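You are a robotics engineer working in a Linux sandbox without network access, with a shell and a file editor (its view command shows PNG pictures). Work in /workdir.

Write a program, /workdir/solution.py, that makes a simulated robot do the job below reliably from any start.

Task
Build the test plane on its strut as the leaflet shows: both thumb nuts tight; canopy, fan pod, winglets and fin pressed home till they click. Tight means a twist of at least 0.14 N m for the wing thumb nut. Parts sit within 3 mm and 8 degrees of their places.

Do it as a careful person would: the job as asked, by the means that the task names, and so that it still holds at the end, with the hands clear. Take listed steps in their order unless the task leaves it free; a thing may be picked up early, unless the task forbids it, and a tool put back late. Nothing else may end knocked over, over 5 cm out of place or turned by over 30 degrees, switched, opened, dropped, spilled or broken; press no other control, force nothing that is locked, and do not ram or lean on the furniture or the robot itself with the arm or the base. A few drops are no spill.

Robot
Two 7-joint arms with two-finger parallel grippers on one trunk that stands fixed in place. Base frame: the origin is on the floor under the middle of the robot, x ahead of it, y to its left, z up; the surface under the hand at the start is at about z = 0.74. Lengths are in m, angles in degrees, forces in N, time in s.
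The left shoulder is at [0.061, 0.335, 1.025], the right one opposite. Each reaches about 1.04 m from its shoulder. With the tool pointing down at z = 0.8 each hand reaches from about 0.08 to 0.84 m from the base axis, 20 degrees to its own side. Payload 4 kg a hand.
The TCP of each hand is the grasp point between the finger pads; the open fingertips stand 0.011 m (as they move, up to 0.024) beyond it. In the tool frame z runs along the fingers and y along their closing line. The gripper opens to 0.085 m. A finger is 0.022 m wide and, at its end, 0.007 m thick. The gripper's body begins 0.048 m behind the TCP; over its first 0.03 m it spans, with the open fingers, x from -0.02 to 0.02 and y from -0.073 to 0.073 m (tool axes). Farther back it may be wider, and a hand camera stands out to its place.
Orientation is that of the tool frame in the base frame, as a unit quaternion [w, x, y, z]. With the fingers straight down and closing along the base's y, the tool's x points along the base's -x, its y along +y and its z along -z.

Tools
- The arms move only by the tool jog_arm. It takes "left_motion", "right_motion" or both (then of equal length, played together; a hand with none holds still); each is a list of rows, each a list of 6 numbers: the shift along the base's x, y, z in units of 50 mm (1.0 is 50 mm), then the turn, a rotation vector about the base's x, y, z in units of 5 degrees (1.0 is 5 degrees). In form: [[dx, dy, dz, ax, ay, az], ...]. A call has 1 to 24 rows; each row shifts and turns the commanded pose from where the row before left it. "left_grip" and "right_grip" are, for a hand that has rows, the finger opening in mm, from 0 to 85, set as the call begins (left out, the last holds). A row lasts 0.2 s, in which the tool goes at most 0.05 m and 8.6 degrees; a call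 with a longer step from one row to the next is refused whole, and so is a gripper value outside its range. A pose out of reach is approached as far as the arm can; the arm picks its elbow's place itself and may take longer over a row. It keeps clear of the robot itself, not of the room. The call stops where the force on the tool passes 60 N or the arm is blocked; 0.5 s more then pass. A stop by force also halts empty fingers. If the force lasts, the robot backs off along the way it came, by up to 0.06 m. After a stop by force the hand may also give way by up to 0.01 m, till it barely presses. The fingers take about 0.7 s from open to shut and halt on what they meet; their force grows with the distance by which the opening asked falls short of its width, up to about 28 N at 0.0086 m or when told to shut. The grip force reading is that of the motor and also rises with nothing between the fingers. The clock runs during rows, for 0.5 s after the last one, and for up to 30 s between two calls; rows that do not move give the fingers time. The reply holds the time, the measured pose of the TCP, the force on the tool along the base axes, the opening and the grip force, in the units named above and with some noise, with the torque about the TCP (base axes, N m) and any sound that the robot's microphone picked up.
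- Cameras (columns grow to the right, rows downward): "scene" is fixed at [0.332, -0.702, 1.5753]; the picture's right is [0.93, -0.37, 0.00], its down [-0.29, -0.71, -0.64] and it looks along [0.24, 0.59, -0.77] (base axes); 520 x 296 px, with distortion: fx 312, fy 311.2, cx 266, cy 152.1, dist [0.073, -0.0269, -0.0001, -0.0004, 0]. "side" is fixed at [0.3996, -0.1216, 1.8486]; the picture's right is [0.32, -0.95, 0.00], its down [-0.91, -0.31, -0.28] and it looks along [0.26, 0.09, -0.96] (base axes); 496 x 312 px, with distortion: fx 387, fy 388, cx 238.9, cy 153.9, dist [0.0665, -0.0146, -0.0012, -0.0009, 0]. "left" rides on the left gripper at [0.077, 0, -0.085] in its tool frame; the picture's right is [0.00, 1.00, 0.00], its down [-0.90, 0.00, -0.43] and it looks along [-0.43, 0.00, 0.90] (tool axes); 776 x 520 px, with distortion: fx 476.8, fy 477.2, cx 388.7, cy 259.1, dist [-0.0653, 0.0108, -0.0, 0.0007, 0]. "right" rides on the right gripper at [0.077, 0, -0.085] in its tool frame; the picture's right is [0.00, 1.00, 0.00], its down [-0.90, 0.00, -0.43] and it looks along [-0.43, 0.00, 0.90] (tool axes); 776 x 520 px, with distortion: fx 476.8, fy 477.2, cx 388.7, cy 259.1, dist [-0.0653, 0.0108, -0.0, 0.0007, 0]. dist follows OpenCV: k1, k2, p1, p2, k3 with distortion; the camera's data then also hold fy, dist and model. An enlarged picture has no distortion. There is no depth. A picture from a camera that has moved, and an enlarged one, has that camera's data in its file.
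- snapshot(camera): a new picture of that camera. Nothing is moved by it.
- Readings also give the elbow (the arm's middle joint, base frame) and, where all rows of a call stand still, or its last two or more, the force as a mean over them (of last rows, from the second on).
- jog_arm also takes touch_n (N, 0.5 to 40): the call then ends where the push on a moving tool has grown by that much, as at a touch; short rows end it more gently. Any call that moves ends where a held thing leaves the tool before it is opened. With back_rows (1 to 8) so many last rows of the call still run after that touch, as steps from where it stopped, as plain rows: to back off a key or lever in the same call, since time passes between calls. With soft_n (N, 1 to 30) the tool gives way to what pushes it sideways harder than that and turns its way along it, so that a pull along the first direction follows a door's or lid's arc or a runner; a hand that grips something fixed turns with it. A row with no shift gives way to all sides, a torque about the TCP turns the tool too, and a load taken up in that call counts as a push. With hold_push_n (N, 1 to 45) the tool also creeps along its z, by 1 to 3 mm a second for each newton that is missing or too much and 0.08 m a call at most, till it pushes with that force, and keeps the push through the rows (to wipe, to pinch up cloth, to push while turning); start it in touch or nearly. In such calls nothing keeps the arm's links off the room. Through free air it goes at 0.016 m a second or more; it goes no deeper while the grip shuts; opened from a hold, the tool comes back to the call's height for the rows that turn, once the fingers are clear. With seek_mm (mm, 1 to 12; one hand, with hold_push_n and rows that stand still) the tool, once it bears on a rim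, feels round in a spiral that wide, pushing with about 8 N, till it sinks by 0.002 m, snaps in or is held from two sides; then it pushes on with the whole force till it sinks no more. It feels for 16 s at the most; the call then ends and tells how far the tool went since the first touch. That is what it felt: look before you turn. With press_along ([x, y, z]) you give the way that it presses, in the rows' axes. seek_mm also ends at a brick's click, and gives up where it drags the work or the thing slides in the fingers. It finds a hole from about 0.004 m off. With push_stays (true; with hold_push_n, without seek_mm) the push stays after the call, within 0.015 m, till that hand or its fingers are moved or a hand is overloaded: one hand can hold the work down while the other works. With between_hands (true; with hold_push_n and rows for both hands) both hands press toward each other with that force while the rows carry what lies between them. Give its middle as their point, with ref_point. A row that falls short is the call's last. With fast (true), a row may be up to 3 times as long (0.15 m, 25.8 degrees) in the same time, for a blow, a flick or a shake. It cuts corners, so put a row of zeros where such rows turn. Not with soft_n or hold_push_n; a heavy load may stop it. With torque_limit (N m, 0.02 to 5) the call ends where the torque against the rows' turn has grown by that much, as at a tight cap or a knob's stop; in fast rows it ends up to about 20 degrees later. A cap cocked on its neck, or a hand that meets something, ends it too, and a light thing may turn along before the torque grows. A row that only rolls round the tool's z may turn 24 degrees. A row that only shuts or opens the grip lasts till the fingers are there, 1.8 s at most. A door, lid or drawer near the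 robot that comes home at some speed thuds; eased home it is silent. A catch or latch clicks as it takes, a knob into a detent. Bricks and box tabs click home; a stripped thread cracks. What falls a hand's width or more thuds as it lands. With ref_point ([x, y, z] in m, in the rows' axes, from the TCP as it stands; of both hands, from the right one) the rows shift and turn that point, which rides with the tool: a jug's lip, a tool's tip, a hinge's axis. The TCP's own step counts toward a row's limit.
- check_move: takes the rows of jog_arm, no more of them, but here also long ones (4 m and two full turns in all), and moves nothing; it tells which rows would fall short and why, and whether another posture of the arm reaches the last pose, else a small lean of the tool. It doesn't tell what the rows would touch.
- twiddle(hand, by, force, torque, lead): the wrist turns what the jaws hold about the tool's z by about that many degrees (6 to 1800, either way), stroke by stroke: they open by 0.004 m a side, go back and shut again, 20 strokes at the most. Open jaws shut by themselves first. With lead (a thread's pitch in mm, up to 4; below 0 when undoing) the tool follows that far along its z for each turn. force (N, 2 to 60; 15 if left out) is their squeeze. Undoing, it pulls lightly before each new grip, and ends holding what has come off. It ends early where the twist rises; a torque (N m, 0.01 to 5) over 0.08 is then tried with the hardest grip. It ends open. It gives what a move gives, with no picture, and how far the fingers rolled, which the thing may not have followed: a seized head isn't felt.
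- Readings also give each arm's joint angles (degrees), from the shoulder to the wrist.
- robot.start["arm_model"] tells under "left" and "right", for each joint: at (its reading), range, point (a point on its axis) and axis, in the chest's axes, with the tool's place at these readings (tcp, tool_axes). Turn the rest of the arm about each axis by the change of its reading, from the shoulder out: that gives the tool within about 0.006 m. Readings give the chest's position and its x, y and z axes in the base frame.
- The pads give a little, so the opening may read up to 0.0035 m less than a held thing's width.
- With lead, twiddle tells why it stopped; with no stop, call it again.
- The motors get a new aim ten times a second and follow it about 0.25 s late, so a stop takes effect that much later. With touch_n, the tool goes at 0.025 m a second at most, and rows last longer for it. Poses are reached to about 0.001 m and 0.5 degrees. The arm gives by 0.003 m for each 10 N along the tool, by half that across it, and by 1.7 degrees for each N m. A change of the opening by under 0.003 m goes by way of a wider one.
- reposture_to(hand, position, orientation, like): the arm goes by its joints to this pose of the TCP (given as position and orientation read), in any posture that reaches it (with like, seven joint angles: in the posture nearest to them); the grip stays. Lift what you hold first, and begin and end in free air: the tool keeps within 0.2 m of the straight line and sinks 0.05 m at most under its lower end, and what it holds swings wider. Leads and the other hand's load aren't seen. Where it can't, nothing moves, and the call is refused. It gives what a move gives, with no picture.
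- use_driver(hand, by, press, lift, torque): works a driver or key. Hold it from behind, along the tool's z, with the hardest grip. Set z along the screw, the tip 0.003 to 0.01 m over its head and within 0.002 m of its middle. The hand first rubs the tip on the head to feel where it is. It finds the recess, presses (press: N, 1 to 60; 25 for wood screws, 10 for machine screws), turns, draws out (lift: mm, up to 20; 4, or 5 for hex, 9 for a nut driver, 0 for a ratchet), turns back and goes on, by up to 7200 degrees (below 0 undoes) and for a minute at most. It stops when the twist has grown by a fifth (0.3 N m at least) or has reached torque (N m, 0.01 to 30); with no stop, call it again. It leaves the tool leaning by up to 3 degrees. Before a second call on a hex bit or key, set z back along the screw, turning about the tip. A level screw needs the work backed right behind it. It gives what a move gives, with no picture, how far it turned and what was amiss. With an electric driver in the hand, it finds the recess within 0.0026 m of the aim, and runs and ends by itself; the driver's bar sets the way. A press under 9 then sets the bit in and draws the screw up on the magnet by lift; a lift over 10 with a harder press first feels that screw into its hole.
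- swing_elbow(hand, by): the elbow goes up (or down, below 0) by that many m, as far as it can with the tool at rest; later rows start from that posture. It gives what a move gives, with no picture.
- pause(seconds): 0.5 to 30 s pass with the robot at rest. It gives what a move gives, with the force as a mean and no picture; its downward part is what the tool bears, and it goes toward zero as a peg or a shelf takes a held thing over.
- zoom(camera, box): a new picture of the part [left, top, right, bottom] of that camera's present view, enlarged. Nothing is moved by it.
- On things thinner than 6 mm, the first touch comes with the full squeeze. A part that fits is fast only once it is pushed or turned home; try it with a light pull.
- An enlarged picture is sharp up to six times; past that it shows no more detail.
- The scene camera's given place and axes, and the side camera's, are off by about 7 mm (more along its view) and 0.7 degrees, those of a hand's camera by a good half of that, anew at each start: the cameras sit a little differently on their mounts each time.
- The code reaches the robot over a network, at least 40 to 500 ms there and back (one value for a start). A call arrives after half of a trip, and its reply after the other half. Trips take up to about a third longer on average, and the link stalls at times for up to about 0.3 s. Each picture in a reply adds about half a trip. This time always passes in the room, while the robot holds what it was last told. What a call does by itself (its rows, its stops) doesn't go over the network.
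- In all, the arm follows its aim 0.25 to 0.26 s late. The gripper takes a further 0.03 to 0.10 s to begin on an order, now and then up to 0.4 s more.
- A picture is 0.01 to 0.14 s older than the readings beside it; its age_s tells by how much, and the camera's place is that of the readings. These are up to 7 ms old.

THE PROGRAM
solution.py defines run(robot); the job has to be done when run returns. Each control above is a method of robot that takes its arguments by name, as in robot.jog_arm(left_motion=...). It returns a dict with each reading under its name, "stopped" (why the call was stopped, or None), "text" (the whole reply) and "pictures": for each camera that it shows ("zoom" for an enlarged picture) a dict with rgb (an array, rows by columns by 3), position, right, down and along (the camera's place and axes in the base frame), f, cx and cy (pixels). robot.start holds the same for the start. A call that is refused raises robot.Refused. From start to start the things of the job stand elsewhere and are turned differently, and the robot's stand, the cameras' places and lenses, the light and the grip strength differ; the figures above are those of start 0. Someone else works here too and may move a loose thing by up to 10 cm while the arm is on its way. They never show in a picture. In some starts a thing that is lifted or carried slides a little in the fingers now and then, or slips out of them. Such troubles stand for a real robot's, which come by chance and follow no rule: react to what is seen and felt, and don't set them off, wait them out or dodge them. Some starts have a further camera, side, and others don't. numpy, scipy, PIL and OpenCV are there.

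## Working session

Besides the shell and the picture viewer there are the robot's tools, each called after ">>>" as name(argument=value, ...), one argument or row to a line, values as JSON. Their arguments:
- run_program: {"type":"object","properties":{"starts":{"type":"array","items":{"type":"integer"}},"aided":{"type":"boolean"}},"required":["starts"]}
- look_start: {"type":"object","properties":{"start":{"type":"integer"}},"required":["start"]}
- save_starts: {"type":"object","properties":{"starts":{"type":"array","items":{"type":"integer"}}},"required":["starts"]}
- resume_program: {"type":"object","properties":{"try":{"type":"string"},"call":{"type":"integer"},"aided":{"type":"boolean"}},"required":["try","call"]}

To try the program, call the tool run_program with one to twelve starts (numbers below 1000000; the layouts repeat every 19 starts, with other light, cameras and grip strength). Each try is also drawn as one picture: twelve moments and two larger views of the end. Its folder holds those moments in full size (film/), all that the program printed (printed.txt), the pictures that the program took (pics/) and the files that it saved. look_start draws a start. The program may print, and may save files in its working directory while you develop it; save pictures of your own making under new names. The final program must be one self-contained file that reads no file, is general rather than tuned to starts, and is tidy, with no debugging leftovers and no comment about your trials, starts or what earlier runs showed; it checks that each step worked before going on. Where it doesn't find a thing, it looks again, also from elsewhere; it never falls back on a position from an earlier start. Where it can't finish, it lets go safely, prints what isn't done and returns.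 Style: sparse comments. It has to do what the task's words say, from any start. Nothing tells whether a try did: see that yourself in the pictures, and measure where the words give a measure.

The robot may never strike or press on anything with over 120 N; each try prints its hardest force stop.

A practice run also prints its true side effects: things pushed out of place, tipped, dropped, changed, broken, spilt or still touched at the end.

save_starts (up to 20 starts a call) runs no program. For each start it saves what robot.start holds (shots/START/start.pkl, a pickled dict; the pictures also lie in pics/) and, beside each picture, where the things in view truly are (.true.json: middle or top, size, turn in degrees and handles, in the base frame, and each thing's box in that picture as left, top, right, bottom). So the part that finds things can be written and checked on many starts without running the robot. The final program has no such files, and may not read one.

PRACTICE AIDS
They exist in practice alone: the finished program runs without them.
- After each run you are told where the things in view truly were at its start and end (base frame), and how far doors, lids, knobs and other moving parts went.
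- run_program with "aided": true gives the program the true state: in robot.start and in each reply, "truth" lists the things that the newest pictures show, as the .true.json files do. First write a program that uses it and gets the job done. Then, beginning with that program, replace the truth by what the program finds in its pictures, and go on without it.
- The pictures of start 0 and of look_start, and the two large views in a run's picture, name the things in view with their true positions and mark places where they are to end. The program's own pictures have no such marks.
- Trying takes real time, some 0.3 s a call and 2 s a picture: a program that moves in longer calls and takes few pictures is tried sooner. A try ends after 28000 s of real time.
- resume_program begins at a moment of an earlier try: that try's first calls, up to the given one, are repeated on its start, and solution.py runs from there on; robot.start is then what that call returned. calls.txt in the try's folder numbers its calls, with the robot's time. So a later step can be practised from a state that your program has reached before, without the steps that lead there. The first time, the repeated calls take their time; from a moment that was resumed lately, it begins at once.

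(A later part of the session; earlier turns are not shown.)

```bash
cd /workdir && cat src/c_vision.py src/d_hand.py
```

```text
# ------------------------------------------------------------------ vision

class View:
    """A picture with its camera; `mount` is the correction to the camera's stated pose."""

    def __init__(self, picture, mount, blockers=()):
        axes = np.array([picture["right"], picture["down"], picture["along"]]).T
        self.stated = pose(picture["position"], Rotation.from_matrix(axes).as_matrix())
        self.f = np.array([picture["f"], picture.get("fy", picture["f"])])
        self.c = np.array([picture["cx"], picture["cy"]])
        self.dist = np.array(picture.get("dist", np.zeros(5)), float)
        self.rgb = picture["rgb"]
        self.size = np.array(self.rgb.shape[1::-1])
        self.mount, self.blockers = mount, list(blockers)
        self.nudge = np.zeros(3)
        self._tones = {}

    @property
    def T(self):
        return shifted(self.stated @ self.mount, self.nudge)

    def project(self, points):
        q = apply(inv(self.T), points)
        n = q[..., :2] / np.maximum(q[..., 2:], 1e-3)
        x, y = np.clip(n[..., 0], -2, 2), np.clip(n[..., 1], -2, 2)
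        k1, k2, p1, p2 = self.dist[:4]
        r2 = x * x + y * y
        k = 1 + k1 * np.minimum(r2, 1.5) + k2 * np.minimum(r2, 1.5) ** 2
        return np.stack([x * k + 2 * p1 * x * y + p2 * (r2 + 2 * x * x),
                         y * k + 2 * p2 * x * y + p1 * (r2 + 2 * y * y)], -1) * self.f + self.c

    def on_level(self, pixels, z):
        K = np.array([[self.f[0], 0, self.c[0]], [0, self.f[1], self.c[1]], [0, 0, 1]])
        n = cv2.undistortPoints(np.array(pixels, float).reshape(-1, 1, 2), K, self.dist)[:, 0]
        T = self.T
        rays = np.c_[n, np.ones(len(n))] @ T[:3, :3].T
        return T[:3, 3] + rays * ((z - T[2, 3]) / np.minimum(rays[:, 2], -1e-3))[:, None]

    def inside(self, pixels, border=2):
        return np.all((pixels >= border) & (pixels < self.size - 1 - border), axis=-1)

    def hidden(self, points, others=()):
        hidden = ~self.inside(self.project(points))
        for shape, T in self.blockers + list(others):
            back = inv(T)
            hidden |= shape.hides(apply(back, points), apply(back, self.T[:3, 3]), 0.3 * MM)
        return hidden

    def tones(self, blur):
        """Log brightness and two colour contrasts, which shadows change little."""
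        if blur not in self._tones:
            logs = np.log(cv2.GaussianBlur(self.rgb.astype(np.float32), (0, 0), blur) + 40)
            mix = np.array([[0.33, 0.33, 0.33], [1.0, -1.0, 0], [0.5, 0.5, -1.0]], np.float32)
            self._tones[blur] = logs @ mix.T
        return self._tones[blur]


def find_edges(view, shape, T, reach, others=()):
    """For the shape's visible edge points: the picture's edge nearest to each, across the edge."""
    eye = view.T[:3, 3]
    seen = shape.seen_edges(apply(inv(T), eye))
    seen = seen[~view.hidden(apply(T, shape.at[seen]), others)]
    at, along = apply(T, shape.at[seen]), shape.along[seen] @ T[:3, :3].T
    pixels = view.project(at)
    tangent = view.project(at + 0.1 * MM * along) - pixels
    scale = view.f[0] / norm(apply(T, shape.middle) - eye)
    keep = norm(tangent) > 0.025 * MM * scale
    seen, at, pixels, tangent = seen[keep], at[keep], pixels[keep], unit(tangent[keep])
    if len(at) < 3:
        return None
    normal = tangent[:, ::-1] * [1, -1]
    span = max(reach * scale, 2.0)
    blur = 0.7 if span < 8 else 1.2 if span < 20 else 2.4
    step = max(0.5, span / 16)
    offsets = np.arange(-int(span / step) - 2, int(span / step) + 3) * step
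    profile = 0
    for slide in (-1.5, 0, 1.5):
        grid = ((pixels + slide * blur * tangent)[:, None] + offsets[:, None] * normal[:, None]).astype(np.float32)
        profile = profile + cv2.remap(view.tones(blur), grid[..., 0], grid[..., 1], cv2.INTER_LINEAR,
                                      borderMode=cv2.BORDER_REPLICATE) / 3
    slope = norm(profile[:, 2:] - profile[:, :-2]) / (2 * step) * blur
    before, middle, after = slope[:, :-2], slope[:, 1:-1], slope[:, 2:]
    offsets = offsets[2:-2]
    merit = np.where((middle >= before) & (middle > after), np.sqrt(middle), 0) * np.exp(-0.7 * (offsets / span) ** 2)
    best = np.arange(len(at)), merit.argmax(1)
    bend = before[best] - 2 * middle[best] + after[best]
    offset = offsets[best[1]] + step * np.clip(0.5 * (before[best] - after[best]) / np.minimum(bend, -1e-9), -1, 1)
    strength = np.where(merit[best] > 0, np.clip((middle[best] - 0.006) / 0.03, 0, 1), 0)
    return dict(seen=seen, at=at, pixels=pixels, normal=normal, offset=offset, strength=strength, scale=scale)


class Fit:
    def __init__(self, T, score, count, spread):
        self.T, self.score, self.count, self.spread = T, score, count, spread


def fit_edges(views, shape, T, slack, reaches, others=(), mount_slack=None, nudge=0.0):
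    """Moves the shape onto the edges in the views. `slack` holds, column by column, the shifts and turns
    (m, rad) that may be expected. With `mount_slack`, the camera's mount is fitted as well."""
    slack = np.diag(slack) if np.ndim(slack) == 1 else slack
    k = slack.shape[1]
    total = np.zeros(k + 6 + 3 * len(views))
    for reach in reaches:
        found = [find_edges(v, shape, T, reach * MM, others) for v in views]
        centre = apply(T, shape.middle)
        rows = []
        for i, (view, e) in enumerate(zip(views, found)):
            if e is None:
                continue
            C = view.T
            J = np.stack([((view.project(e["at"] + 1e-4 * a) - e["pixels"]) * e["normal"]).sum(1) for a in np.eye(3)], 1)
            J /= 1e-4 * e["scale"]
            A = np.zeros((len(J), len(total)))
            A[:, :k] = np.c_[J, np.cross(e["at"] - centre, J)] @ slack
            if mount_slack is not None:
                A[:, k:k + 6] = -np.c_[J @ C[:3, :3], np.cross(e["at"] - C[:3, 3], J) @ C[:3, :3]] * mount_slack
            A[:, k + 6 + 3 * i:k + 9 + 3 * i] = -J * nudge
            rows.append(np.c_[A, e["offset"] / e["scale"], e["strength"]])
        if not rows:
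            return Fit(T, 0.0, 0, np.inf)
        rows = np.vstack(rows)
        A, r, strength = rows[:, :-2], rows[:, -2], rows[:, -1]
        step = np.zeros(len(total))
        for width in np.array([0.8, 0.5, 0.35, 0.3, 0.3]) * reach * MM:
            w = strength / (1 + ((r - A @ step) / width) ** 2) ** 2 / max(2 * width, 0.6 * MM) ** 2
            H = A.T @ (A * w[:, None]) + np.eye(len(total))
            step = np.linalg.solve(H, A.T @ (w * r) - total)
        total += step
        move = slack @ step[:k]
        T = pose(centre + move[:3], Rotation.from_rotvec(move[3:]).as_matrix()) @ shifted(T, -centre)
        if mount_slack is not None:
            move = step[k:k + 6] * mount_slack
            views[0].mount[:] = views[0].mount @ pose(move[:3], Rotation.from_rotvec(move[3:]).as_matrix())
        for i, view in enumerate(views):
            view.nudge = view.nudge + nudge * step[k + 6 + 3 * i:k + 9 + 3 * i]
    score = np.mean(np.minimum(1, 2 * strength) * np.exp(-0.5 * ((r - A @ step) / (0.4 * MM)) ** 2))
    spread = np.sqrt(np.diag(slack @ np.linalg.inv(H)[:k, :k] @ slack.T))
    return Fit(T, score, len(r), spread)


# ------------------------------------------------------------------ motion

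class Trouble(Exception):
    pass


def joint_turns(axes, angles):
    return Rotation.from_rotvec(axes * angles[:, None]).as_matrix()


class Chain:
    """One arm's kinematics."""
    WRIST = 0.3095
    STRETCH = 0.7355

    def __init__(self, start, side):
        model = start["arm_model"][side]
        chest = pose(start["chest position"], np.array(start["chest axes"]).T)
        self.zero, self.limits = np.radians(model["at"]), np.radians(model["range"])
        self.points = apply(chest, model["point"])
        self.axes = unit(np.array(model["axis"]) @ chest[:3, :3].T)
        self.tool = chest @ pose(model["tcp"], np.array(model["tool_axes"]).T)
        self.shoulder = np.r_[self.points[0, :2], self.points[1, 2]]

    def forward(self, q):
        T, points, axes = np.eye(4), np.zeros((7, 3)), np.zeros((7, 3))
        for i, R in enumerate(joint_turns(self.axes, q - self.zero)):
            points[i], axes[i] = apply(T, self.points[i]), T[:3, :3] @ self.axes[i]
            T = T @ pose(self.points[i] - R @ self.points[i], R)
        return T @ self.tool, points, axes

    def spare(self, T):
        """By how much the arm could stretch further at this pose."""
        return self.STRETCH - norm(T[:3, 3] - self.WRIST * T[:3, 2] - self.shoulder)

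    def solve(self, T):
        """Joint angles for the pose, with the elbow as high as the joints' ranges let it be."""
        if self.spare(T) < 0:
            return None
        wrist = T[:3, 3] - self.WRIST * T[:3, 2] - self.shoulder
        free = [0, 1, 3, 4, 5, 6]
        for swing in (0, 25, -25, 50, -50, 75, -75):
            q = np.array([np.arctan2(wrist[1], wrist[0]) * self.axes[0, 2], 0.7, np.radians(swing), 1.1, 0, 1.2, 0])
            for _ in range(30):
                at, points, axes = self.forward(q)
                error = np.r_[T[:3, 3] - at[:3, 3], 0.3 * np.radians(rotvec(T[:3, :3] @ at[:3, :3].T))]
                if norm(error) < 1 * MM:
                    q = (q + np.pi) % (2 * np.pi) - np.pi
                    margin = np.radians([3, 3, 3, 0, 3, 2, 6])
                    if np.all(q > self.limits[:, 0] + margin) and np.all(q < self.limits[:, 1] - margin):
                        return q
                    break
                J = np.r_[np.cross(axes, at[:3, 3] - points).T, 0.3 * axes.T][:, free]
                step = J.T @ np.linalg.solve(J @ J.T + 2e-5 * np.eye(6), error)
                q[free] += step * min(1, 0.5 / np.abs(step[:5]).max())
                q[3] = max(q[3], self.limits[3, 0] + 0.001)
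        return None


def rows_between(A, B, speed=45 * MM, spin=8.0, about=None):
    shift = B[:3, 3] - A[:3, 3]
    spun = rotvec(B[:3, :3] @ A[:3, :3].T) if about is None else about
    n = int(max(1, np.ceil(norm(shift) / speed), np.ceil(norm(spun) / spin)))
    return [[float(v) for v in np.r_[shift / n / 0.05, spun / n / 5]]] * n


STILL = [0.0] * 6


class Hand:
    """One arm with its gripper and camera. `aim` follows the commanded pose of the tool."""

    def __init__(self, robot, side, start):
        self.robot, self.side = robot, side
        self.chain = Chain(start, side)
        self.mount = np.eye(4)
        self.take(robot.start)
        self.aim = self.at

    def take(self, reply):
        self.reply = reply
        w, x, y, z = reply[self.side + "_orientation"]
        self.at = pose(reply[self.side + "_position"], Rotation.from_quat([x, y, z, w]).as_matrix())
        self.opening = reply[self.side + "_grip_width"] / MM
        self.joints = np.radians(reply[self.side + "_joint angles"])
        self.force = np.array(reply.get(self.side + "_mean force", reply[self.side + "_ft_force"]))
        return reply

    def jog(self, rows, grip=None, **options):
        for i in range(0, len(rows), 24):
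            options[self.side + "_motion"] = rows[i:i + 24]
            if grip is not None:
                options[self.side + "_grip"] = float(np.clip(grip, 0, 85))
            if self.take(self.robot.jog_arm(**options))["stopped"]:
                break
        return self.reply

    def line(self, T, speed=45 * MM, grip=None, rest=0, **options):
        """Goes straight to the pose; tells whether it got there."""
        self.jog(rows_between(self.aim, T, speed) + [STILL] * rest, grip, **options)
        distance, angle = apart(self.at, T)
        if self.reply["stopped"] or distance > 3.5 * MM or angle > 2:
            self.aim = self.at
            return False
        self.aim = T.copy()
        if norm(self.force) < 3:
            self.aim[:3, 3] += 0.3 * (self.at - T)[:3, 3]
            self.aim[:3, :3] = turn(rotvec(self.at[:3, :3] @ T[:3, :3].T), 0.3) @ T[:3, :3]
        return True

    def grip(self, opening, rest=1):
        self.jog([STILL] * rest, opening)

    def picture(self, target=None, radius=0.0):
        """A view of the hand's camera, enlarged around the target if there is one."""
        if target is None:
            picture = self.robot.snapshot(camera=self.side)["pictures"][self.side]
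        else:
            lens = View(self.lens, self.mount)
            lens.stated = self.at @ CAMERA_IN_TOOL
            half = lens.size / 2 * np.clip(radius * lens.f[0] / norm(target - lens.T[:3, 3]) / (lens.size[1] / 2), 0.25, 1)
            centre = np.clip(lens.project(target), half, lens.size - half)
            picture = self.robot.zoom(camera=self.side, box=[int(v) for v in np.r_[centre - half, centre + half]])
            picture = picture["pictures"]["zoom"]
        view = View(picture, self.mount)
        view.tool = view.stated @ inv(CAMERA_IN_TOOL)
        view.blockers = [(gripper(self.opening), view.tool)]
        return view
```

```bash
cd /workdir && cat exp_lib.py e1.py dev.py mont.py tab.py
```

```text
import pickle,os
from PIL import Image
_n=[0]
def keep(view,name,**extra):
    d=dict(rgb=view.rgb,position=view.stated[:3,3],right=view.stated[:3,0],down=view.stated[:3,1],along=view.stated[:3,2],f=view.f[0],fy=view.f[1],cx=view.c[0],cy=view.c[1],dist=view.dist,mount=view.mount.copy(),**extra)
    pickle.dump(d,open(name+'.pkl','wb')); Image.fromarray(view.rgb).save(name+'.png'); return view
def desc(T): return f"{np.round(T[:3,3]*1000,1)} {np.round(Rotation.from_matrix(T[:3,:3]).as_euler('ZYX',degrees=True),1)}"
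def hands(robot,s=7):
    st=pickle.load(open(f'/workdir/shots/{s}/start.pkl','rb')); TM=pickle.load(open('/workdir/f2.pkl','rb'))[1]
    H={}
    for i,h in enumerate(('left','right')):
        H[h]=Hand(robot,h,st); H[h].lens=st['pictures'][h]; H[h].mount[:]=TM[i+(2 if s==7 else 0)][1]
        H[h].F=TM[i+(2 if s==7 else 0)][0]@pose([-2.1e-3,0,0])
    return H['left'],H['right']
def say(h,tag):
    r=h.reply; ex=[l for l in r['text'].split('\n') if not l.startswith(('left_','right_','chest','t:','left j','right j'))]
    print(tag,r['t'],desc(h.at),'d',np.round((h.at-h.aim)[:3,3]*1000,1),'F',h.force,'w',round(h.opening,1),r[h.side+'_grasp_force'],ex)
def fly(h,T,grip=None):
    if h.at[2,3]<0.93: h.line(shifted(h.aim,[-0.02 if h.chain.spare(h.aim)<0.06 else 0,0,0.04])); h.line(shifted(h.aim,[-0.06,0,max(0,0.95-h.aim[2,3])]))
    for u,bk in ((0.96,0),(0.96,0.04),(0.96,0.08),(0.96,0.12)):
        U=shifted(T,[-bk,0,max(0,u-T[2,3])]); q=h.chain.solve(U)
        if q is not None and h.chain.spare(U)>0.01: break
    x,y,z,w=Rotation.from_matrix(U[:3,:3]).as_quat()
    h.take(h.robot.reposture_to(hand=h.side,position=U[:3,3].tolist(),orientation=[w,x,y,z],like=np.degrees(q).tolist())); h.aim=U
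    if not h.line(T,grip=grip,rest=1): say(h,'SHORT')
def grasp(tip,close,width,tilt=0):
    """tool in the part frame"""
    y=np.array(close,float); z=turn(y,tilt)@-EZ; R=np.array([np.cross(y,z),y,z]).T
    return pose((np.array(tip)-z*tip_beyond(width))*MM,R)
FLAT=np.array([1e-3,1e-3,3e-4,1e-3,1e-3,.02])
def look(h,shape,T,name,others=(),slack=FLAT,radius=None):
    v=keep(h.picture(apply(T,shape.middle),radius or shape.radius+0.01),name,T=T,opening=h.opening)
    f=fit_edges([v],shape,T,slack,[3,2,1.5,1,.7],others); print(' look',name,desc(f.T),'moved',desc(inv(T)@f.T),round(f.score,2),f.count); return f.T,v
def inhand(h,shape,G,name):
    v=h.picture(apply(h.at@inv(G),shape.middle),min(0.06,shape.radius+0.012)); T=v.tool@inv(G); R=v.tool[:3,:3]; keep(v,name,T=T,opening=h.opening)
    S=np.zeros((6,6)); S[:3,:3]=R*[1e-3,4e-4,1e-3]; S[3:,3:]=R*[.005,.02,.005]
    f=fit_edges([v],shape,T,S,[3,2,1.5,1,.7]); print(' inhand',name,desc(inv(T)@f.T),round(f.score,2),f.count,np.round(f.spread[:3]*1000,2)); return inv(f.T)@v.tool
def pick(h,shape,T,G,width,name,extra=14,others=(),lift=0.04,hover=0.06):
    fly(h,shifted(T@G,[0,0,hover]),width+extra)
    T,v=look(h,shape,T,name+'_look',others)
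    h.line(shifted(T@G,[0,0,0.015])); h.line(T@G,8*MM,rest=1); say(h,'at'); h.grip(0); say(h,'shut')
    G=inv(T)@h.at
    h.line(shifted(h.aim,[0,0,lift]),10*MM,rest=3); say(h,'lifted')
    return inhand(h,shape,G,name+'_held')
def truth(h,name):
    r=h.robot.zoom(camera='side',box=[0,0,496,312])
    print(' truth',[(t['centre'],t['yaw'],t['tilt'],t['foot_top_z']) for t in r['truth'] if name in t['name']] if isinstance(r['truth'],list) else r['truth'])
def run(robot):
    L,R=hands(robot)
    R.line(pose([0.35,-0.5,1.05],DOWN))
    W=SHAPES['wing']; T=pose([0.6745,0.159,0.754],turn(EZ,90))
    G=pick(L,W,T,grasp([-2,0,10],EY,18,0)@pose([0,0,0],turn(EZ,0)),18,'wing')
    print(desc(G))
    goal=L.F@pose([STUD_X*MM,0,0])
    L.line(shifted(L.aim,[0,0,0.07]))
    L.line(shifted(goal@G,[-0.01,0,0.05]),rest=1); say(L,'over')
    G=inhand(L,W,G,'wing_held2')
    L.line(shifted(goal@G,[0,0,0.026]),8*MM,rest=1); say(L,'low')
    keep(L.picture(),'wing_low')
    L.line(shifted(goal@G,[0,0,-0.002]),5*MM,touch_n=8); say(L,'down'); print(desc(inv(L.F)@L.at@inv(G)))
    L.grip(32); say(L,'open')
    L.line(shifted(L.aim,[0,0,0.05]),rest=1); say(L,'up')
    T,v=look(L,W,goal,'wing_on'); print(desc(inv(L.F)@T))
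    keep(L.picture(apply(goal,[0,0,0.01]),0.035),'studs')
    truth(L,'wing')
import glob,pickle,sys,time
from PIL import Image, ImageDraw
def load(upto='z'):
    g={}
    src=''.join(open(f).read() for f in sorted(glob.glob('/workdir/src/*.py')) if f.split('/')[-1][0]<=upto)
    open('/workdir/_all.py','w').write(src)
load()
from _all import *
def pk(f): return pickle.load(open(f,'rb'))
def overlay(view,items,crop=True,size=600,others=(),gain=1.3):
    pts=[]
    for shape,T in items:
        s=shape.seen_edges(apply(inv(T),view.T[:3,3])); X=apply(T,shape.at[s]); X=X[~view.hidden(X,others)]
        pts.append(view.project(X))
    pts=np.vstack(pts)
    if crop and len(pts): lo=np.maximum(pts.min(0)-12,0).astype(int); hi=np.minimum(pts.max(0)+12,view.size).astype(int)
    else: lo=np.zeros(2,int); hi=view.size
    sc=size/max(hi-lo)
    im=Image.fromarray(np.clip(view.rgb[lo[1]:hi[1],lo[0]:hi[0]]*gain,0,255).astype(np.uint8)).resize(tuple(((hi-lo)*sc).astype(int)),Image.BICUBIC)
    d=ImageDraw.Draw(im)
    for p in (pts-lo+0.5)*sc-0.5: d.rectangle([p[0]-0.5,p[1]-0.5,p[0]+0.5,p[1]+0.5],fill=(255,0,255))
    return im
def stack(ims,out='/workdir/pics/m.png',cols=3):
    W=max(i.width for i in ims); rows=[ims[i:i+cols] for i in range(0,len(ims),cols)]
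    im=Image.new('RGB',(max(sum(i.width for i in r) for r in rows),sum(max(i.height for i in r) for r in rows))); y=0
    for r in rows:
        x=0
        for i in r: im.paste(i,(x,y)); x+=i.width
        y+=max(i.height for i in r)
    im.save(out)
def desc(T): return f"{np.round(T[:3,3]*1000,2)} ypr {np.round(Rotation.from_matrix(T[:3,:3]).as_euler('ZYX',degrees=True),2)}"
def rect(view,T,ra,rb,res=0.1,grid=5,gain=1.3):
    """picture rectified on the xy plane of pose T (mm)"""
    A=np.arange(ra[0],ra[1],res); B=np.arange(rb[1],rb[0],-res)
    X=np.stack(np.broadcast_arrays(A[None,:],B[:,None],0.),-1)*MM
    uv=view.project(apply(T,X)).astype(np.float32)
    im=Image.fromarray(np.clip(cv2.remap(view.rgb,uv[...,0],uv[...,1],cv2.INTER_CUBIC)*gain,0,255).astype(np.uint8))
    d=ImageDraw.Draw(im)
    for g in np.arange(np.ceil(ra[0]/grid),ra[1]/grid)*grid:
        x=(g-ra[0])/res; d.text((x-3,0),f'{g:.0f}',fill=(255,255,0))
        for h in np.arange(np.ceil(rb[0]/grid),rb[1]/grid)*grid:
            y=(rb[1]-h)/res; d.line([x-2,y,x+2,y],fill=(255,0,255)); d.line([x,y-2,x,y+2],fill=(255,0,255))
    for h in np.arange(np.ceil(rb[0]/grid),rb[1]/grid)*grid: d.text((0,(rb[1]-h)/res-5),f'{h:.0f}',fill=(255,255,0))
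    return im
def fit_dims(build,P,groups,reach=1.0,free=None,prior=1.5):
    """one Gauss-Newton step on the dimensions P; groups: (views,T)"""
    from scipy.spatial import cKDTree
    shape=build(**P); keys=[k for k in P if free is None or k in free]
    D=[]
    for k in keys:
        s2=build(**{**P,k:P[k]+0.02})
        key=lambda s:np.c_[s.at*1000,3*np.abs(s.along),2*(s.n1+s.n2)]
        j=cKDTree(key(s2)).query(key(shape))[1]
        d=(s2.at[j]-shape.at); d-=s2.along[j]*(d*s2.along[j]).sum(1)[:,None]; d/=0.02
        d[norm(d)>3*MM]=0; D.append(d)
    rows=[]; n=len(keys); ng=len(groups)
    for gi,(views,T,slack) in enumerate(groups):
        for v in views:
            e=find_edges(v,shape,T,reach*MM)
            if e is None: continue
            J=np.stack([((v.project(e["at"]+1e-4*a)-e["pixels"])*e["normal"]).sum(1) for a in np.eye(3)],1)/1e-4/e['scale']
            A=np.zeros((len(J),n+6*ng))
            A[:,:n]=np.stack([((d[e['seen']]@T[:3,:3].T)*J).sum(1) for d in D],1)*prior
            A[:,n+6*gi:n+6*gi+6]=np.c_[J,np.cross(e['at']-T[:3,3],J)]*slack
            rows.append(np.c_[A,e['offset']/e['scale'],e['strength']])
    rows=np.vstack(rows); A,r,s=rows[:,:-2],rows[:,-2],rows[:,-1]; step=np.zeros(A.shape[1])
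    for width in np.array([.8,.5,.35,.3,.3])*reach*MM:
        w=s/(1+((r-A@step)/width)**2)**2/(0.5*MM)**2
        step=np.linalg.solve(A.T@(A*w[:,None])+np.eye(len(step)),A.T@(w*r))
    return {**P,**{k:round(float(P[k]+prior*step[i]),2) for i,k in enumerate(keys)}}
def fingers(pic):
    R=Rotation.from_quat(np.roll(pic['quat'],-1)).as_matrix()
    return [(FING,pose(pic['tcp'],R))]
FING=Shape([box(15,(39,60),(-60,14)),box(15,(-60,-39),(-60,14))])
import sys
from PIL import Image, ImageDraw
out=sys.argv[1]; cols=int(sys.argv[2]); sc=float(sys.argv[3]); fs=sys.argv[4:]
ims=[Image.open(f).convert('RGB') for f in fs]
W=int(max(i.width for i in ims)*sc); H=int(max(i.height for i in ims)*sc)
im=Image.new('RGB',(W*cols,H*((len(fs)+cols-1)//cols)))
for n,(a,f) in enumerate(zip(ims,fs)):
    a=a.resize((int(a.width*sc),int(a.height*sc)),Image.LANCZOS)
    ImageDraw.Draw(a).text((3,3),f.split('/')[-1],fill=(255,255,0))
    im.paste(a,(n%cols*W,n//cols*H))
im.save(out)
import json,glob,pickle
import numpy as np
for s in range(19):
    th={}
    best=[]
    for f in glob.glob(f'shots/{s}/pics/*.true.json'):
        t=json.load(open(f))['things']
        if len(t)>len(best): best=t
    d=pickle.load(open(f'shots/{s}/start.pkl','rb'))
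    print('==',s,list(d['pictures']),d['left_position'],d['right_position'],d['chest position'], d['pictures']['left']['rgb'].shape, d['pictures']['left']['f'])
    print('  '+'; '.join(f"{t['name']} {t['centre']} {t['yaw']} t{t['tilt']}" for t in best))
```

>>> run_program(
  starts=[7],
  aided=true,
)

```text
start 7: the program ran to its end; ended at 23 s after 20 calls; force stops 0; side effects: none; picture: runs/010_start7/film.png
truly, at the start (base frame, m): nose weight middle [0.724, -0.563, 0.751], turned 15.0 degrees; flight battery middle [0.599, -0.507, 0.755], turned 41.0 degrees; receiver middle [0.527, -0.279, 0.755], turned 83.0 degrees; tail servo middle [0.713, -0.211, 0.755], turned -1.0 degrees; tail servo middle [0.706, -0.303, 0.755], turned 84.0 degrees; main wing middle [0.675, 0.155, 0.766], turned -90.0 degrees; tailplane middle [0.649, 0.258, 0.756], turned -93.0 degrees; aerial middle [0.765, -0.385, 0.776], turned -90.0 degrees; canopy middle [0.415, -0.043, 0.752], turned 137.0 degrees; fan pod middle [0.513, -0.529, 0.763], turned -102.0 degrees; tail fin middle [0.635, -0.387, 0.779], turned -90.0 degrees; wing thumb nut middle [0.561, -0.091, 0.746], turned -27.0 degrees; wing thumb nut middle [0.77, -0.17, 0.746], turned 55.0 degrees; winglet middle [0.68, -0.388, 0.77], turned -90.0 degrees; winglet middle [0.723, -0.388, 0.77], turned -90.0 degrees
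truly, at the end (base frame, m): nose weight middle [0.724, -0.563, 0.751], turned 15.0 degrees; flight battery middle [0.599, -0.507, 0.755], turned 41.0 degrees; receiver middle [0.527, -0.279, 0.755], turned 83.0 degrees; tail servo middle [0.713, -0.211, 0.755], turned -1.0 degrees; tail servo middle [0.706, -0.303, 0.755], turned 84.0 degrees; main wing middle [0.666, -0.077, 0.844], turned -88.0 degrees; tailplane middle [0.649, 0.258, 0.756], turned -93.0 degrees; aerial middle [0.765, -0.385, 0.776], turned -90.0 degrees; canopy middle [0.415, -0.043, 0.752], turned 137.0 degrees; fan pod middle [0.513, -0.529, 0.763], turned -102.0 degrees; tail fin middle [0.635, -0.387, 0.779], turned -90.0 degrees; wing thumb nut middle [0.561, -0.091, 0.746], turned -27.0 degrees; wing thumb nut middle [0.77, -0.17, 0.746], turned 55.0 degrees; winglet middle [0.68, -0.388, 0.77], turned -90.0 degrees; winglet middle [0.723, -0.388, 0.77], turned -90.0 degrees; leaflet middle [0.966, -0.119, 0.873], turned -91.0 degrees
 look wing_look [674.5 158.2 754.4] [90.3 -0.   0. ] moved [-0.8  0.   0.4] [ 0.3 -0.   0. ] 0.72 873
at 8.9 [673.1 155.5 789.3] [-8.980e+01  1.000e-01 -1.799e+02] d [-1.  -0.5  0.2] F [ 0.3  0.7 -0.2] w 31.6 0.0 []
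shut 10.1 [673.2 155.5 789.5] [ -89.8   -0.  -179.8] d [-0.9 -0.5  0.4] F [ 0.15 -0.07  0.11] w 18.2 36.1 []
lifted 12.4 [674.4 155.1 827.3] [-8.980e+01  1.000e-01 -1.799e+02] d [ 0.2 -0.6 -1.3] F [ 0.13  0.08 -0.45] w 18.2 36.8 []
 inhand wing_held [0.7 0.9 1.2] [ 0.1 -1.5 -0. ] 0.89 368 [0.11 0.15 0.32]
[-2.6  0.4 34. ] [ 179.8   -1.5 -179.8]
over 16.5 [666.3 -53.7 900.2] [ -89.8   -1.5 -179.5] d [0. 0. 0.] F [-0.6  0.3 -0.2] w 18.2 36.6 ['left hand out of reach, approached as far as the arm can: row 5 (row 5: joint 4 at its end (1 is at the shoulder); short by 0.012 m and 0.0 degrees)']
 inhand wing_held2 [ 0.2  0.3 -0.3] [-0.  -0.4 -0. ] 0.89 355 [0.1  0.14 0.33]
low 18.2 [665.5 -60.1 897.2] [ -89.8   -1.8 -179.4] d [0. 0. 0.] F [ 0.  -0.2 -0.3] w 18.2 37.2 ['left hand out of reach, approached as far as the arm can: row 2 (row 2: joint 4 at its end (1 is at the shoulder); short by 0.009 m and 0.0 degrees)']
down 19.8 [665.6 -66.1 891.1] [ -89.9   -1.9 -179.1] d [0. 0. 0.] F [-0.3 -0.3  1.3] w 18.2 37.0 ['left hand out of reach, approached as far as the arm can: row 3 (row 3: joint 4 at its end (1 is at the shoulder); short by 0.006 m and 0.0 degrees)']
[47.3  8.8 37.8] [ 0.1 -0.1 -0.7]
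open 20.8 [665.6 -65.8 890.5] [ -89.9   -1.9 -179.2] d [ 0.   0.3 -0.6] F [ 0.14 -0.18 -0.1 ] w 31.7 0.1 []
up 22.3 [663.4 -64.6 906.7] [ -89.9   -2.  -178.8] d [0. 0. 0.] F [0.6 0.1 0.1] w 31.7 0.1 ['left hand out of reach, approached as far as the arm can: row 1 (row 1: joint 4 at its end (1 is at the shoulder); short by 0.009 m and 0.0 degrees)']
 look wing_on [ 675.1 -107.1  818.9] [90.2  0.   0. ] moved [-0.1  0.1 -0. ] [-0.  0.  0.] 0.07 609
[ 3.7  0.1 -0. ] [-0.  0.  0.]
 truth [([0.666, -0.077, 0.844], -88.0, 17, [0.825, 0.864]), ([0.561, -0.091, 0.746], -27.0, 0, [0.74, 0.752]), ([0.77, -0.17, 0.746], 55.0, 0, [0.74, 0.752]), ([0.68, -0.388, 0.77], -90.0, 0, [0.751, 0.79]), ([0.723, -0.388, 0.77], -90.0, 0, [0.751, 0.79])]
```

```bash
cd /workdir && python3 tab.py
```

```text
== 0 ['scene', 'right', 'left', 'side'] [0.5364, 0.0876, 1.0224] [0.4522, -0.3787, 1.1113] [0.0001, 0.0001, 1.0247] (520, 776, 3) 476.8
  nose weight [0.581, -0.482, 0.751] 27.0 t0; flight battery [0.765, -0.431, 0.755] -153.0 t0; receiver [0.858, -0.317, 0.755] -164.0 t0; tail servo [0.728, -0.216, 0.755] 81.0 t0; tail servo [0.529, -0.204, 0.755] -107.0 t0; main wing [0.518, 0.138, 0.752] -100.0 t0; tailplane [0.559, 0.302, 0.742] -66.0 t0; aerial [0.765, -0.285, 0.776] -90.0 t0; canopy [0.795, 0.069, 0.752] -122.0 t0; fan pod [0.726, -0.134, 0.763] 46.0 t0; tail fin [0.635, -0.287, 0.779] -90.0 t0; wing thumb nut [0.589, 0.039, 0.746] 69.0 t0; wing thumb nut [0.566, -0.365, 0.746] -115.0 t0; winglet [0.68, -0.288, 0.77] -90.0 t0; winglet [0.723, -0.288, 0.77] -90.0 t0
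== 1 ['scene', 'right', 'left', 'side'] [0.4288, 0.1669, 1.0742] [0.4564, -0.2959, 1.0528] [0.0001, 0.0002, 1.0249] (520, 776, 3) 476.8
  nose weight [0.53, -0.336, 0.751] 60.0 t0; flight battery [0.462, -0.227, 0.755] -44.0 t0; receiver [0.716, -0.1, 0.755] -128.0 t0; tail servo [0.603, -0.43, 0.755] -155.0 t0; tail servo [0.554, -0.138, 0.755] -46.0 t0; main wing [0.719, 0.249, 0.766] -84.0 t0; tailplane [0.67, 0.387, 0.742] -82.0 t0; aerial [0.765, -0.285, 0.776] -90.0 t0; canopy [0.543, 0.079, 0.752] 126.0 t0; fan pod [0.586, -0.055, 0.763] 32.0 t0; tail fin [0.635, -0.287, 0.779] -90.0 t0; wing thumb nut [0.76, -0.163, 0.746] 28.0 t0; wing thumb nut [0.778, -0.031, 0.746] 43.0 t0; winglet [0.68, -0.288, 0.77] -90.0 t0; winglet [0.723, -0.288, 0.77] -90.0 t0
== 2 ['scene', 'right', 'left', 'side'] [0.4243, 0.4037, 1.1153] [0.3761, -0.009, 1.1108] [-0.0001, 0.0001, 1.025] (520, 776, 3) 476.8
  nose weight [0.757, 0.115, 0.751] -5.0 t0; flight battery [0.601, 0.069, 0.755] -9.0 t0; receiver [0.727, 0.057, 0.755] 129.0 t0; tail servo [0.356, 0.083, 0.755] -99.0 t0; tail servo [0.498, 0.296, 0.755] -128.0 t0; main wing [0.471, 0.498, 0.752] 127.0 t0; tailplane [0.667, 0.772, 0.753] -64.0 t34; aerial [0.715, 0.165, 0.776] -90.0 t0; canopy [0.7, 0.556, 0.752] -87.0 t0; fan pod [0.512, -0.006, 0.763] -36.0 t0; tail fin [0.585, 0.163, 0.779] -90.0 t0; wing thumb nut [0.727, 0.275, 0.746] 143.0 t0; wing thumb nut [0.662, 0.314, 0.746] 157.0 t0; winglet [0.63, 0.162, 0.77] -90.0 t0; winglet [0.673, 0.162, 0.77] -90.0 t0
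== 3 ['scene', 'right', 'left', 'side'] [0.3751, 0.0284, 1.0205] [0.435, -0.326, 1.0608] [0.0, -0.0001, 1.0249] (520, 776, 3) 476.8
  nose weight [0.555, -0.209, 0.751] -5.0 t0; flight battery [0.524, -0.057, 0.755] -173.0 t0; receiver [0.458, -0.477, 0.755] 34.0 t0; tail servo [0.556, -0.111, 0.755] -76.0 t0; tail servo [0.516, -0.212, 0.755] -111.0 t0; main wing [0.625, 0.255, 0.766] -90.0 t0; tailplane [0.533, 0.373, 0.742] -60.0 t0; aerial [0.715, -0.285, 0.776] -90.0 t0; canopy [0.461, 0.089, 0.752] 19.0 t0; fan pod [0.713, -0.498, 0.763] -30.0 t0; tail fin [0.585, -0.287, 0.779] -90.0 t0; wing thumb nut [0.516, 0.024, 0.746] 139.0 t0; wing thumb nut [0.628, -0.381, 0.746] 120.0 t0; winglet [0.63, -0.288, 0.77] -90.0 t0; winglet [0.673, -0.288, 0.77] -90.0 t0
== 4 ['scene', 'right', 'left', 'side'] [0.4471, 0.1065, 1.05] [0.5247, -0.361, 1.043] [-0.0001, -0.0001, 1.0248] (520, 776, 3) 476.8
  nose weight [0.446, -0.179, 0.751] 57.0 t0; flight battery [0.49, -0.522, 0.755] 28.0 t0; receiver [0.7, -0.283, 0.755] -97.0 t0; tail servo [0.817, -0.436, 0.755] 69.0 t0; tail servo [0.483, -0.239, 0.755] 88.0 t0; main wing [0.625, 0.155, 0.766] -90.0 t0; tailplane [0.674, 0.285, 0.742] -89.0 t0; aerial [0.715, -0.385, 0.776] -90.0 t0; canopy [0.44, 0.038, 0.752] -39.0 t0; fan pod [0.523, -0.055, 0.763] -112.0 t0; tail fin [0.585, -0.387, 0.779] -90.0 t0; wing thumb nut [0.537, -0.124, 0.746] -143.0 t0; wing thumb nut [0.714, -0.005, 0.746] 172.0 t0; winglet [0.63, -0.388, 0.77] -90.0 t0; winglet [0.673, -0.388, 0.77] -90.0 t0
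== 5 ['scene', 'right', 'left', 'side'] [0.4301, 0.1628, 1.1105] [0.5053, -0.2001, 1.0558] [0.0001, 0.0001, 1.0249] (520, 776, 3) 476.8
  nose weight [0.707, -0.117, 0.751] 133.0 t0; flight battery [0.748, -0.025, 0.755] -73.0 t0; receiver [0.645, -0.126, 0.755] -30.0 t0; tail servo [0.556, -0.325, 0.755] 93.0 t0; tail servo [0.653, -0.315, 0.755] 83.0 t0; main wing [0.542, 0.311, 0.761] 98.0 t21; tailplane [0.562, 0.442, 0.742] -75.0 t0; aerial [0.765, -0.185, 0.776] -90.0 t0; canopy [0.576, -0.009, 0.752] 57.0 t0; fan pod [0.497, -0.269, 0.763] -74.0 t0; tail fin [0.635, -0.187, 0.779] -90.0 t0; wing thumb nut [0.404, -0.169, 0.746] -173.0 t0; winglet [0.68, -0.189, 0.77] -90.0 t0; winglet [0.723, -0.189, 0.77] -90.0 t0
== 6 ['scene', 'right', 'left', 'side'] [0.454, 0.0727, 1.0751] [0.5198, -0.4701, 1.047] [0.0, -0.0001, 1.0249] (520, 776, 3) 476.8
  nose weight [0.402, -0.315, 0.751] 10.0 t0; flight battery [0.525, -0.148, 0.755] 48.0 t0; receiver [0.675, -0.426, 0.755] 171.0 t0; tail servo [0.513, -0.315, 0.755] 91.0 t0; tail servo [0.709, -0.56, 0.755] -45.0 t0; main wing [0.508, 0.074, 0.752] -164.0 t0; tailplane [0.632, 0.334, 0.742] -103.0 t0; aerial [0.765, -0.335, 0.776] -90.0 t0; canopy [0.559, -0.233, 0.752] -176.0 t0; fan pod [0.52, -0.397, 0.763] -130.0 t0; tail fin [0.635, -0.337, 0.779] -90.0 t0; wing thumb nut [0.596, -0.122, 0.746] -11.0 t0; wing thumb nut [0.778, -0.253, 0.746] 36.0 t0; winglet [0.68, -0.338, 0.77] -90.0 t0; winglet [0.723, -0.338, 0.77] -90.0 t0; sensor board [0.6, -0.765, 0.761] -90.0 t0
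== 7 ['scene', 'right', 'left', 'side'] [0.3762, 0.0082, 1.0338] [0.4402, -0.3186, 1.125] [-0.0, 0.0001, 1.0249] (520, 776, 3) 476.8
  nose weight [0.724, -0.563, 0.751] 15.0 t0; flight battery [0.599, -0.507, 0.755] 41.0 t0; receiver [0.527, -0.279, 0.755] 83.0 t0; tail servo [0.713, -0.211, 0.755] -1.0 t0; tail servo [0.706, -0.303, 0.755] 84.0 t0; main wing [0.675, 0.155, 0.766] -90.0 t0; tailplane [0.649, 0.258, 0.756] -93.0 t0; aerial [0.765, -0.385, 0.776] -90.0 t0; canopy [0.415, -0.043, 0.752] 137.0 t0; fan pod [0.513, -0.529, 0.763] -102.0 t0; tail fin [0.635, -0.387, 0.779] -90.0 t0; wing thumb nut [0.561, -0.091, 0.746] -27.0 t0; wing thumb nut [0.77, -0.17, 0.746] 55.0 t0; winglet [0.68, -0.388, 0.77] -90.0 t0; winglet [0.723, -0.388, 0.77] -90.0 t0
== 8 ['scene', 'right', 'left', 'side'] [0.407, 0.2142, 1.0908] [0.3141, -0.565, 1.0819] [0.0, -0.0001, 1.0249] (520, 776, 3) 476.8
  nose weight [0.861, -0.191, 0.751] 38.0 t0; flight battery [0.444, -0.424, 0.755] 86.0 t0; receiver [0.546, -0.383, 0.755] 44.0 t0; tail servo [0.453, -0.109, 0.755] -81.0 t0; tail servo [0.646, -0.42, 0.755] 66.0 t0; main wing [0.718, 0.181, 0.76] 1.0 t3; tailplane [0.573, 0.364, 0.75] -98.0 t23; aerial [0.715, -0.235, 0.776] -90.0 t0; canopy [0.451, 0.16, 0.752] 180.0 t0; fan pod [0.398, -0.126, 0.763] -107.0 t0; tail fin [0.585, -0.237, 0.779] -90.0 t0; wing thumb nut [0.505, -0.122, 0.746] 107.0 t0; wing thumb nut [0.485, 0.096, 0.746] 96.0 t0; winglet [0.63, -0.238, 0.77] -90.0 t0; winglet [0.673, -0.238, 0.77] -90.0 t0; sensor board [0.55, -0.665, 0.761] -90.0 t0
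== 9 ['scene', 'right', 'left', 'side'] [0.4992, 0.3796, 1.1001] [0.4463, -0.1108, 1.1146] [0.0, -0.0001, 1.025] (520, 776, 3) 476.8
  nose weight [0.66, -0.318, 0.751] 7.0 t0; flight battery [0.727, -0.01, 0.755] -115.0 t0; receiver [0.578, -0.312, 0.755] -128.0 t0; tail servo [0.762, -0.196, 0.755] -129.0 t0; tail servo [0.37, 0.013, 0.755] -72.0 t0; main wing [0.625, 0.405, 0.766] -90.0 t0; tailplane [0.649, 0.544, 0.742] -117.0 t0; aerial [0.715, -0.135, 0.776] -90.0 t0; canopy [0.479, 0.024, 0.752] -33.0 t0; fan pod [0.516, 0.248, 0.763] -57.0 t0; tail fin [0.585, -0.137, 0.779] -90.0 t0; wing thumb nut [0.373, -0.139, 0.746] -109.0 t0; wing thumb nut [0.728, 0.196, 0.746] 90.0 t0; winglet [0.63, -0.138, 0.77] -90.0 t0; winglet [0.673, -0.138, 0.77] -90.0 t0
== 10 ['scene', 'right', 'left', 'side'] [0.4457, 0.1135, 1.0542] [0.4787, -0.2575, 1.0792] [-0.0002, -0.0, 1.0248] (520, 776, 3) 476.8
  nose weight [0.718, -0.301, 0.751] -71.0 t0; flight battery [0.384, -0.16, 0.755] -47.0 t0; receiver [0.745, -0.365, 0.755] 5.0 t0; tail servo [0.759, -0.108, 0.755] 36.0 t0; tail servo [0.376, -0.299, 0.755] -105.0 t0; main wing [0.67, 0.201, 0.752] 130.0 t0; tailplane [0.511, 0.409, 0.742] -67.0 t0; aerial [0.715, -0.235, 0.776] -90.0 t0; canopy [0.387, 0.165, 0.752] 107.0 t0; fan pod [0.557, -0.079, 0.763] 139.0 t0; tail fin [0.585, -0.237, 0.779] -90.0 t0; wing thumb nut [0.649, -0.169, 0.746] -138.0 t0; wing thumb nut [0.798, -0.305, 0.746] 34.0 t0; winglet [0.63, -0.238, 0.77] -90.0 t0; winglet [0.673, -0.238, 0.77] -90.0 t0
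== 11 ['scene', 'right', 'left', 'side'] [0.4499, 0.0948, 1.0753] [0.4653, -0.2807, 1.0265] [0.0001, 0.0, 1.0248] (520, 776, 3) 476.8
  nose weight [0.502, -0.304, 0.751] -117.0 t0; flight battery [0.68, -0.348, 0.755] -94.0 t0; receiver [0.493, -0.39, 0.755] 32.0 t0; tail servo [0.682, -0.17, 0.755] -152.0 t0; tail servo [0.542, -0.41, 0.755] -148.0 t0; main wing [0.72, 0.022, 0.752] -170.0 t0; tailplane [0.625, 0.38, 0.751] -124.0 t9; aerial [0.715, -0.235, 0.776] -90.0 t0; canopy [0.532, 0.133, 0.752] 105.0 t0; fan pod [0.553, -0.027, 0.763] -4.0 t0; tail fin [0.585, -0.237, 0.779] -90.0 t0; wing thumb nut [0.401, 0.161, 0.746] -21.0 t0; wing thumb nut [0.41, -0.241, 0.746] -129.0 t0; winglet [0.63, -0.238, 0.77] -90.0 t0; winglet [0.673, -0.238, 0.77] -90.0 t0
== 12 ['scene', 'right', 'left', 'side'] [0.4004, 0.2259, 1.1] [0.421, -0.1849, 1.1077] [-0.0001, -0.0001, 1.0249] (520, 776, 3) 476.8
  nose weight [0.751, 0.014, 0.751] -135.0 t0; flight battery [0.72, -0.385, 0.755] 9.0 t0; receiver [0.512, -0.333, 0.755] -108.0 t0; tail servo [0.407, -0.144, 0.755] 21.0 t0; tail servo [0.57, -0.125, 0.755] 44.0 t0; main wing [0.552, 0.099, 0.752] -144.0 t0; tailplane [0.734, 0.435, 0.754] -90.0 t11; aerial [0.765, -0.185, 0.776] -90.0 t0; canopy [0.6, 0.513, 0.752] -168.0 t0; fan pod [0.472, -0.22, 0.763] -55.0 t0; tail fin [0.635, -0.187, 0.779] -90.0 t0; wing thumb nut [0.605, -0.279, 0.746] -73.0 t0; wing thumb nut [0.565, -0.075, 0.746] -157.0 t0; winglet [0.68, -0.189, 0.77] -90.0 t0; winglet [0.723, -0.189, 0.77] -90.0 t0
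== 13 ['scene', 'right', 'left', 'side'] [0.5215, 0.1532, 1.035] [0.3954, -0.2348, 1.1038] [-0.0, -0.0002, 1.0249] (520, 776, 3) 476.8
  nose weight [0.681, -0.236, 0.751] 41.0 t0; flight battery [0.685, -0.414, 0.755] 36.0 t0; receiver [0.488, -0.432, 0.755] -127.0 t0; tail servo [0.77, -0.09, 0.755] 22.0 t0; tail servo [0.816, -0.404, 0.755] 132.0 t0; main wing [0.625, 0.205, 0.766] -90.0 t0; tailplane [0.712, 0.318, 0.742] -115.0 t0; aerial [0.715, -0.335, 0.776] -90.0 t0; canopy [0.524, 0.044, 0.752] -23.0 t0; fan pod [0.444, -0.307, 0.763] -147.0 t0; tail fin [0.585, -0.337, 0.779] -90.0 t0; wing thumb nut [0.537, -0.039, 0.746] 20.0 t0; wing thumb nut [0.411, 0.018, 0.746] -180.0 t0; winglet [0.63, -0.338, 0.77] -90.0 t0; winglet [0.673, -0.338, 0.77] -90.0 t0
== 14 ['scene', 'right', 'left', 'side'] [0.4277, 0.1685, 1.1147] [0.4699, -0.2738, 1.0499] [0.0, -0.0002, 1.0247] (520, 776, 3) 476.8
  nose weight [0.394, -0.085, 0.751] 179.0 t0; flight battery [0.655, -0.162, 0.755] -84.0 t0; receiver [0.558, -0.177, 0.755] 93.0 t0; tail servo [0.763, -0.244, 0.755] -36.0 t0; tail servo [0.43, -0.482, 0.755] -143.0 t0; main wing [0.563, 0.274, 0.765] 81.0 t0; tailplane [0.608, 0.409, 0.742] -67.0 t0; aerial [0.715, -0.285, 0.776] -90.0 t0; canopy [0.478, -0.015, 0.752] 171.0 t0; fan pod [0.774, -0.32, 0.763] 33.0 t0; tail fin [0.585, -0.287, 0.779] -90.0 t0; wing thumb nut [0.762, -0.12, 0.746] -95.0 t0; wing thumb nut [0.526, -0.095, 0.746] 71.0 t0; winglet [0.63, -0.288, 0.77] -90.0 t0; winglet [0.673, -0.288, 0.77] -90.0 t0
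== 15 ['scene', 'right', 'left', 'side'] [0.4466, 0.1091, 1.1137] [0.4904, -0.3909, 1.0515] [0.0001, -0.0001, 1.0247] (520, 776, 3) 476.8
  nose weight [0.403, -0.191, 0.751] 30.0 t0; flight battery [0.51, -0.335, 0.755] 130.0 t0; receiver [0.758, -0.185, 0.755] -28.0 t0; tail servo [0.845, -0.355, 0.755] 91.0 t0; tail servo [0.505, -0.427, 0.755] -2.0 t0; main wing [0.675, 0.255, 0.766] -90.0 t0; tailplane [0.757, 0.344, 0.751] -110.0 t8; aerial [0.765, -0.285, 0.776] -90.0 t0; canopy [0.522, -0.157, 0.752] 116.0 t0; fan pod [0.834, -0.435, 0.763] 73.0 t0; tail fin [0.635, -0.287, 0.779] -90.0 t0; wing thumb nut [0.899, -0.269, 0.746] 164.0 t0; wing thumb nut [0.721, -0.136, 0.746] 117.0 t0; winglet [0.68, -0.288, 0.77] -90.0 t0; winglet [0.723, -0.288, 0.77] -90.0 t0
== 16 ['scene', 'right', 'left', 'side'] [0.442, 0.1261, 1.0956] [0.4562, -0.3582, 1.0902] [0.0001, -0.0, 1.0249] (520, 776, 3) 476.8
  nose weight [0.611, -0.345, 0.751] 109.0 t0; flight battery [0.673, -0.382, 0.755] -29.0 t0; receiver [0.428, -0.286, 0.755] 159.0 t0; tail servo [0.604, -0.454, 0.755] 58.0 t0; tail servo [0.708, -0.133, 0.755] 145.0 t0; main wing [0.675, 0.255, 0.766] -90.0 t0; tailplane [0.576, 0.375, 0.742] -61.0 t0; aerial [0.765, -0.285, 0.776] -90.0 t0; canopy [0.552, 0.151, 0.752] -135.0 t0; fan pod [0.767, -0.02, 0.763] 30.0 t0; tail fin [0.635, -0.287, 0.779] -90.0 t0; wing thumb nut [0.513, 0.024, 0.746] 171.0 t0; wing thumb nut [0.52, -0.173, 0.746] 0.0 t0; winglet [0.68, -0.288, 0.77] -90.0 t0; winglet [0.723, -0.288, 0.77] -90.0 t0
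== 17 ['scene', 'right', 'left', 'side'] [0.5428, 0.0255, 1.0626] [0.4703, -0.4756, 1.1122] [-0.0001, 0.0, 1.0248] (520, 776, 3) 476.8
  nose weight [0.694, -0.37, 0.751] -149.0 t0; flight battery [0.528, -0.073, 0.755] 49.0 t0; receiver [0.528, -0.141, 0.755] 14.0 t0; tail servo [0.567, -0.381, 0.755] -66.0 t0; tail servo [0.827, -0.335, 0.755] 112.0 t0; main wing [0.731, 0.142, 0.752] 6.0 t0; tailplane [0.809, 0.34, 0.742] -103.0 t0; aerial [0.765, -0.285, 0.776] -90.0 t0; canopy [0.576, 0.099, 0.752] 96.0 t0; fan pod [0.757, -0.447, 0.763] -8.0 t0; tail fin [0.635, -0.287, 0.779] -90.0 t0; wing thumb nut [0.58, -0.164, 0.746] -17.0 t0; wing thumb nut [0.434, -0.402, 0.746] 23.0 t0; winglet [0.68, -0.289, 0.77] -90.0 t0; winglet [0.723, -0.289, 0.77] -90.0 t0; sensor board [0.6, -0.715, 0.761] -90.0 t0
== 18 ['scene', 'right', 'left', 'side'] [0.5416, 0.0445, 1.0965] [0.4869, -0.3942, 1.0449] [0.0001, 0.0, 1.0248] (520, 776, 3) 476.8
  nose weight [0.754, -0.451, 0.751] 10.0 t0; flight battery [0.717, -0.118, 0.755] 86.0 t0; receiver [0.549, -0.014, 0.755] -127.0 t0; tail servo [0.551, -0.325, 0.755] -54.0 t0; tail servo [0.395, -0.128, 0.755] 149.0 t0; main wing [0.625, 0.305, 0.766] -90.0 t0; tailplane [0.621, 0.403, 0.756] -85.0 t0; aerial [0.715, -0.235, 0.776] -90.0 t0; canopy [0.529, -0.113, 0.752] 2.0 t0; fan pod [0.711, -0.189, 0.763] -77.0 t0; tail fin [0.585, -0.237, 0.779] -90.0 t0; wing thumb nut [0.696, 0.078, 0.746] 134.0 t0; wing thumb nut [0.734, -0.362, 0.746] 33.0 t0; winglet [0.63, -0.238, 0.77] -90.0 t0; winglet [0.673, -0.238, 0.77] -90.0 t0; sensor board [0.55, -0.665, 0.761] -90.0 t0
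```

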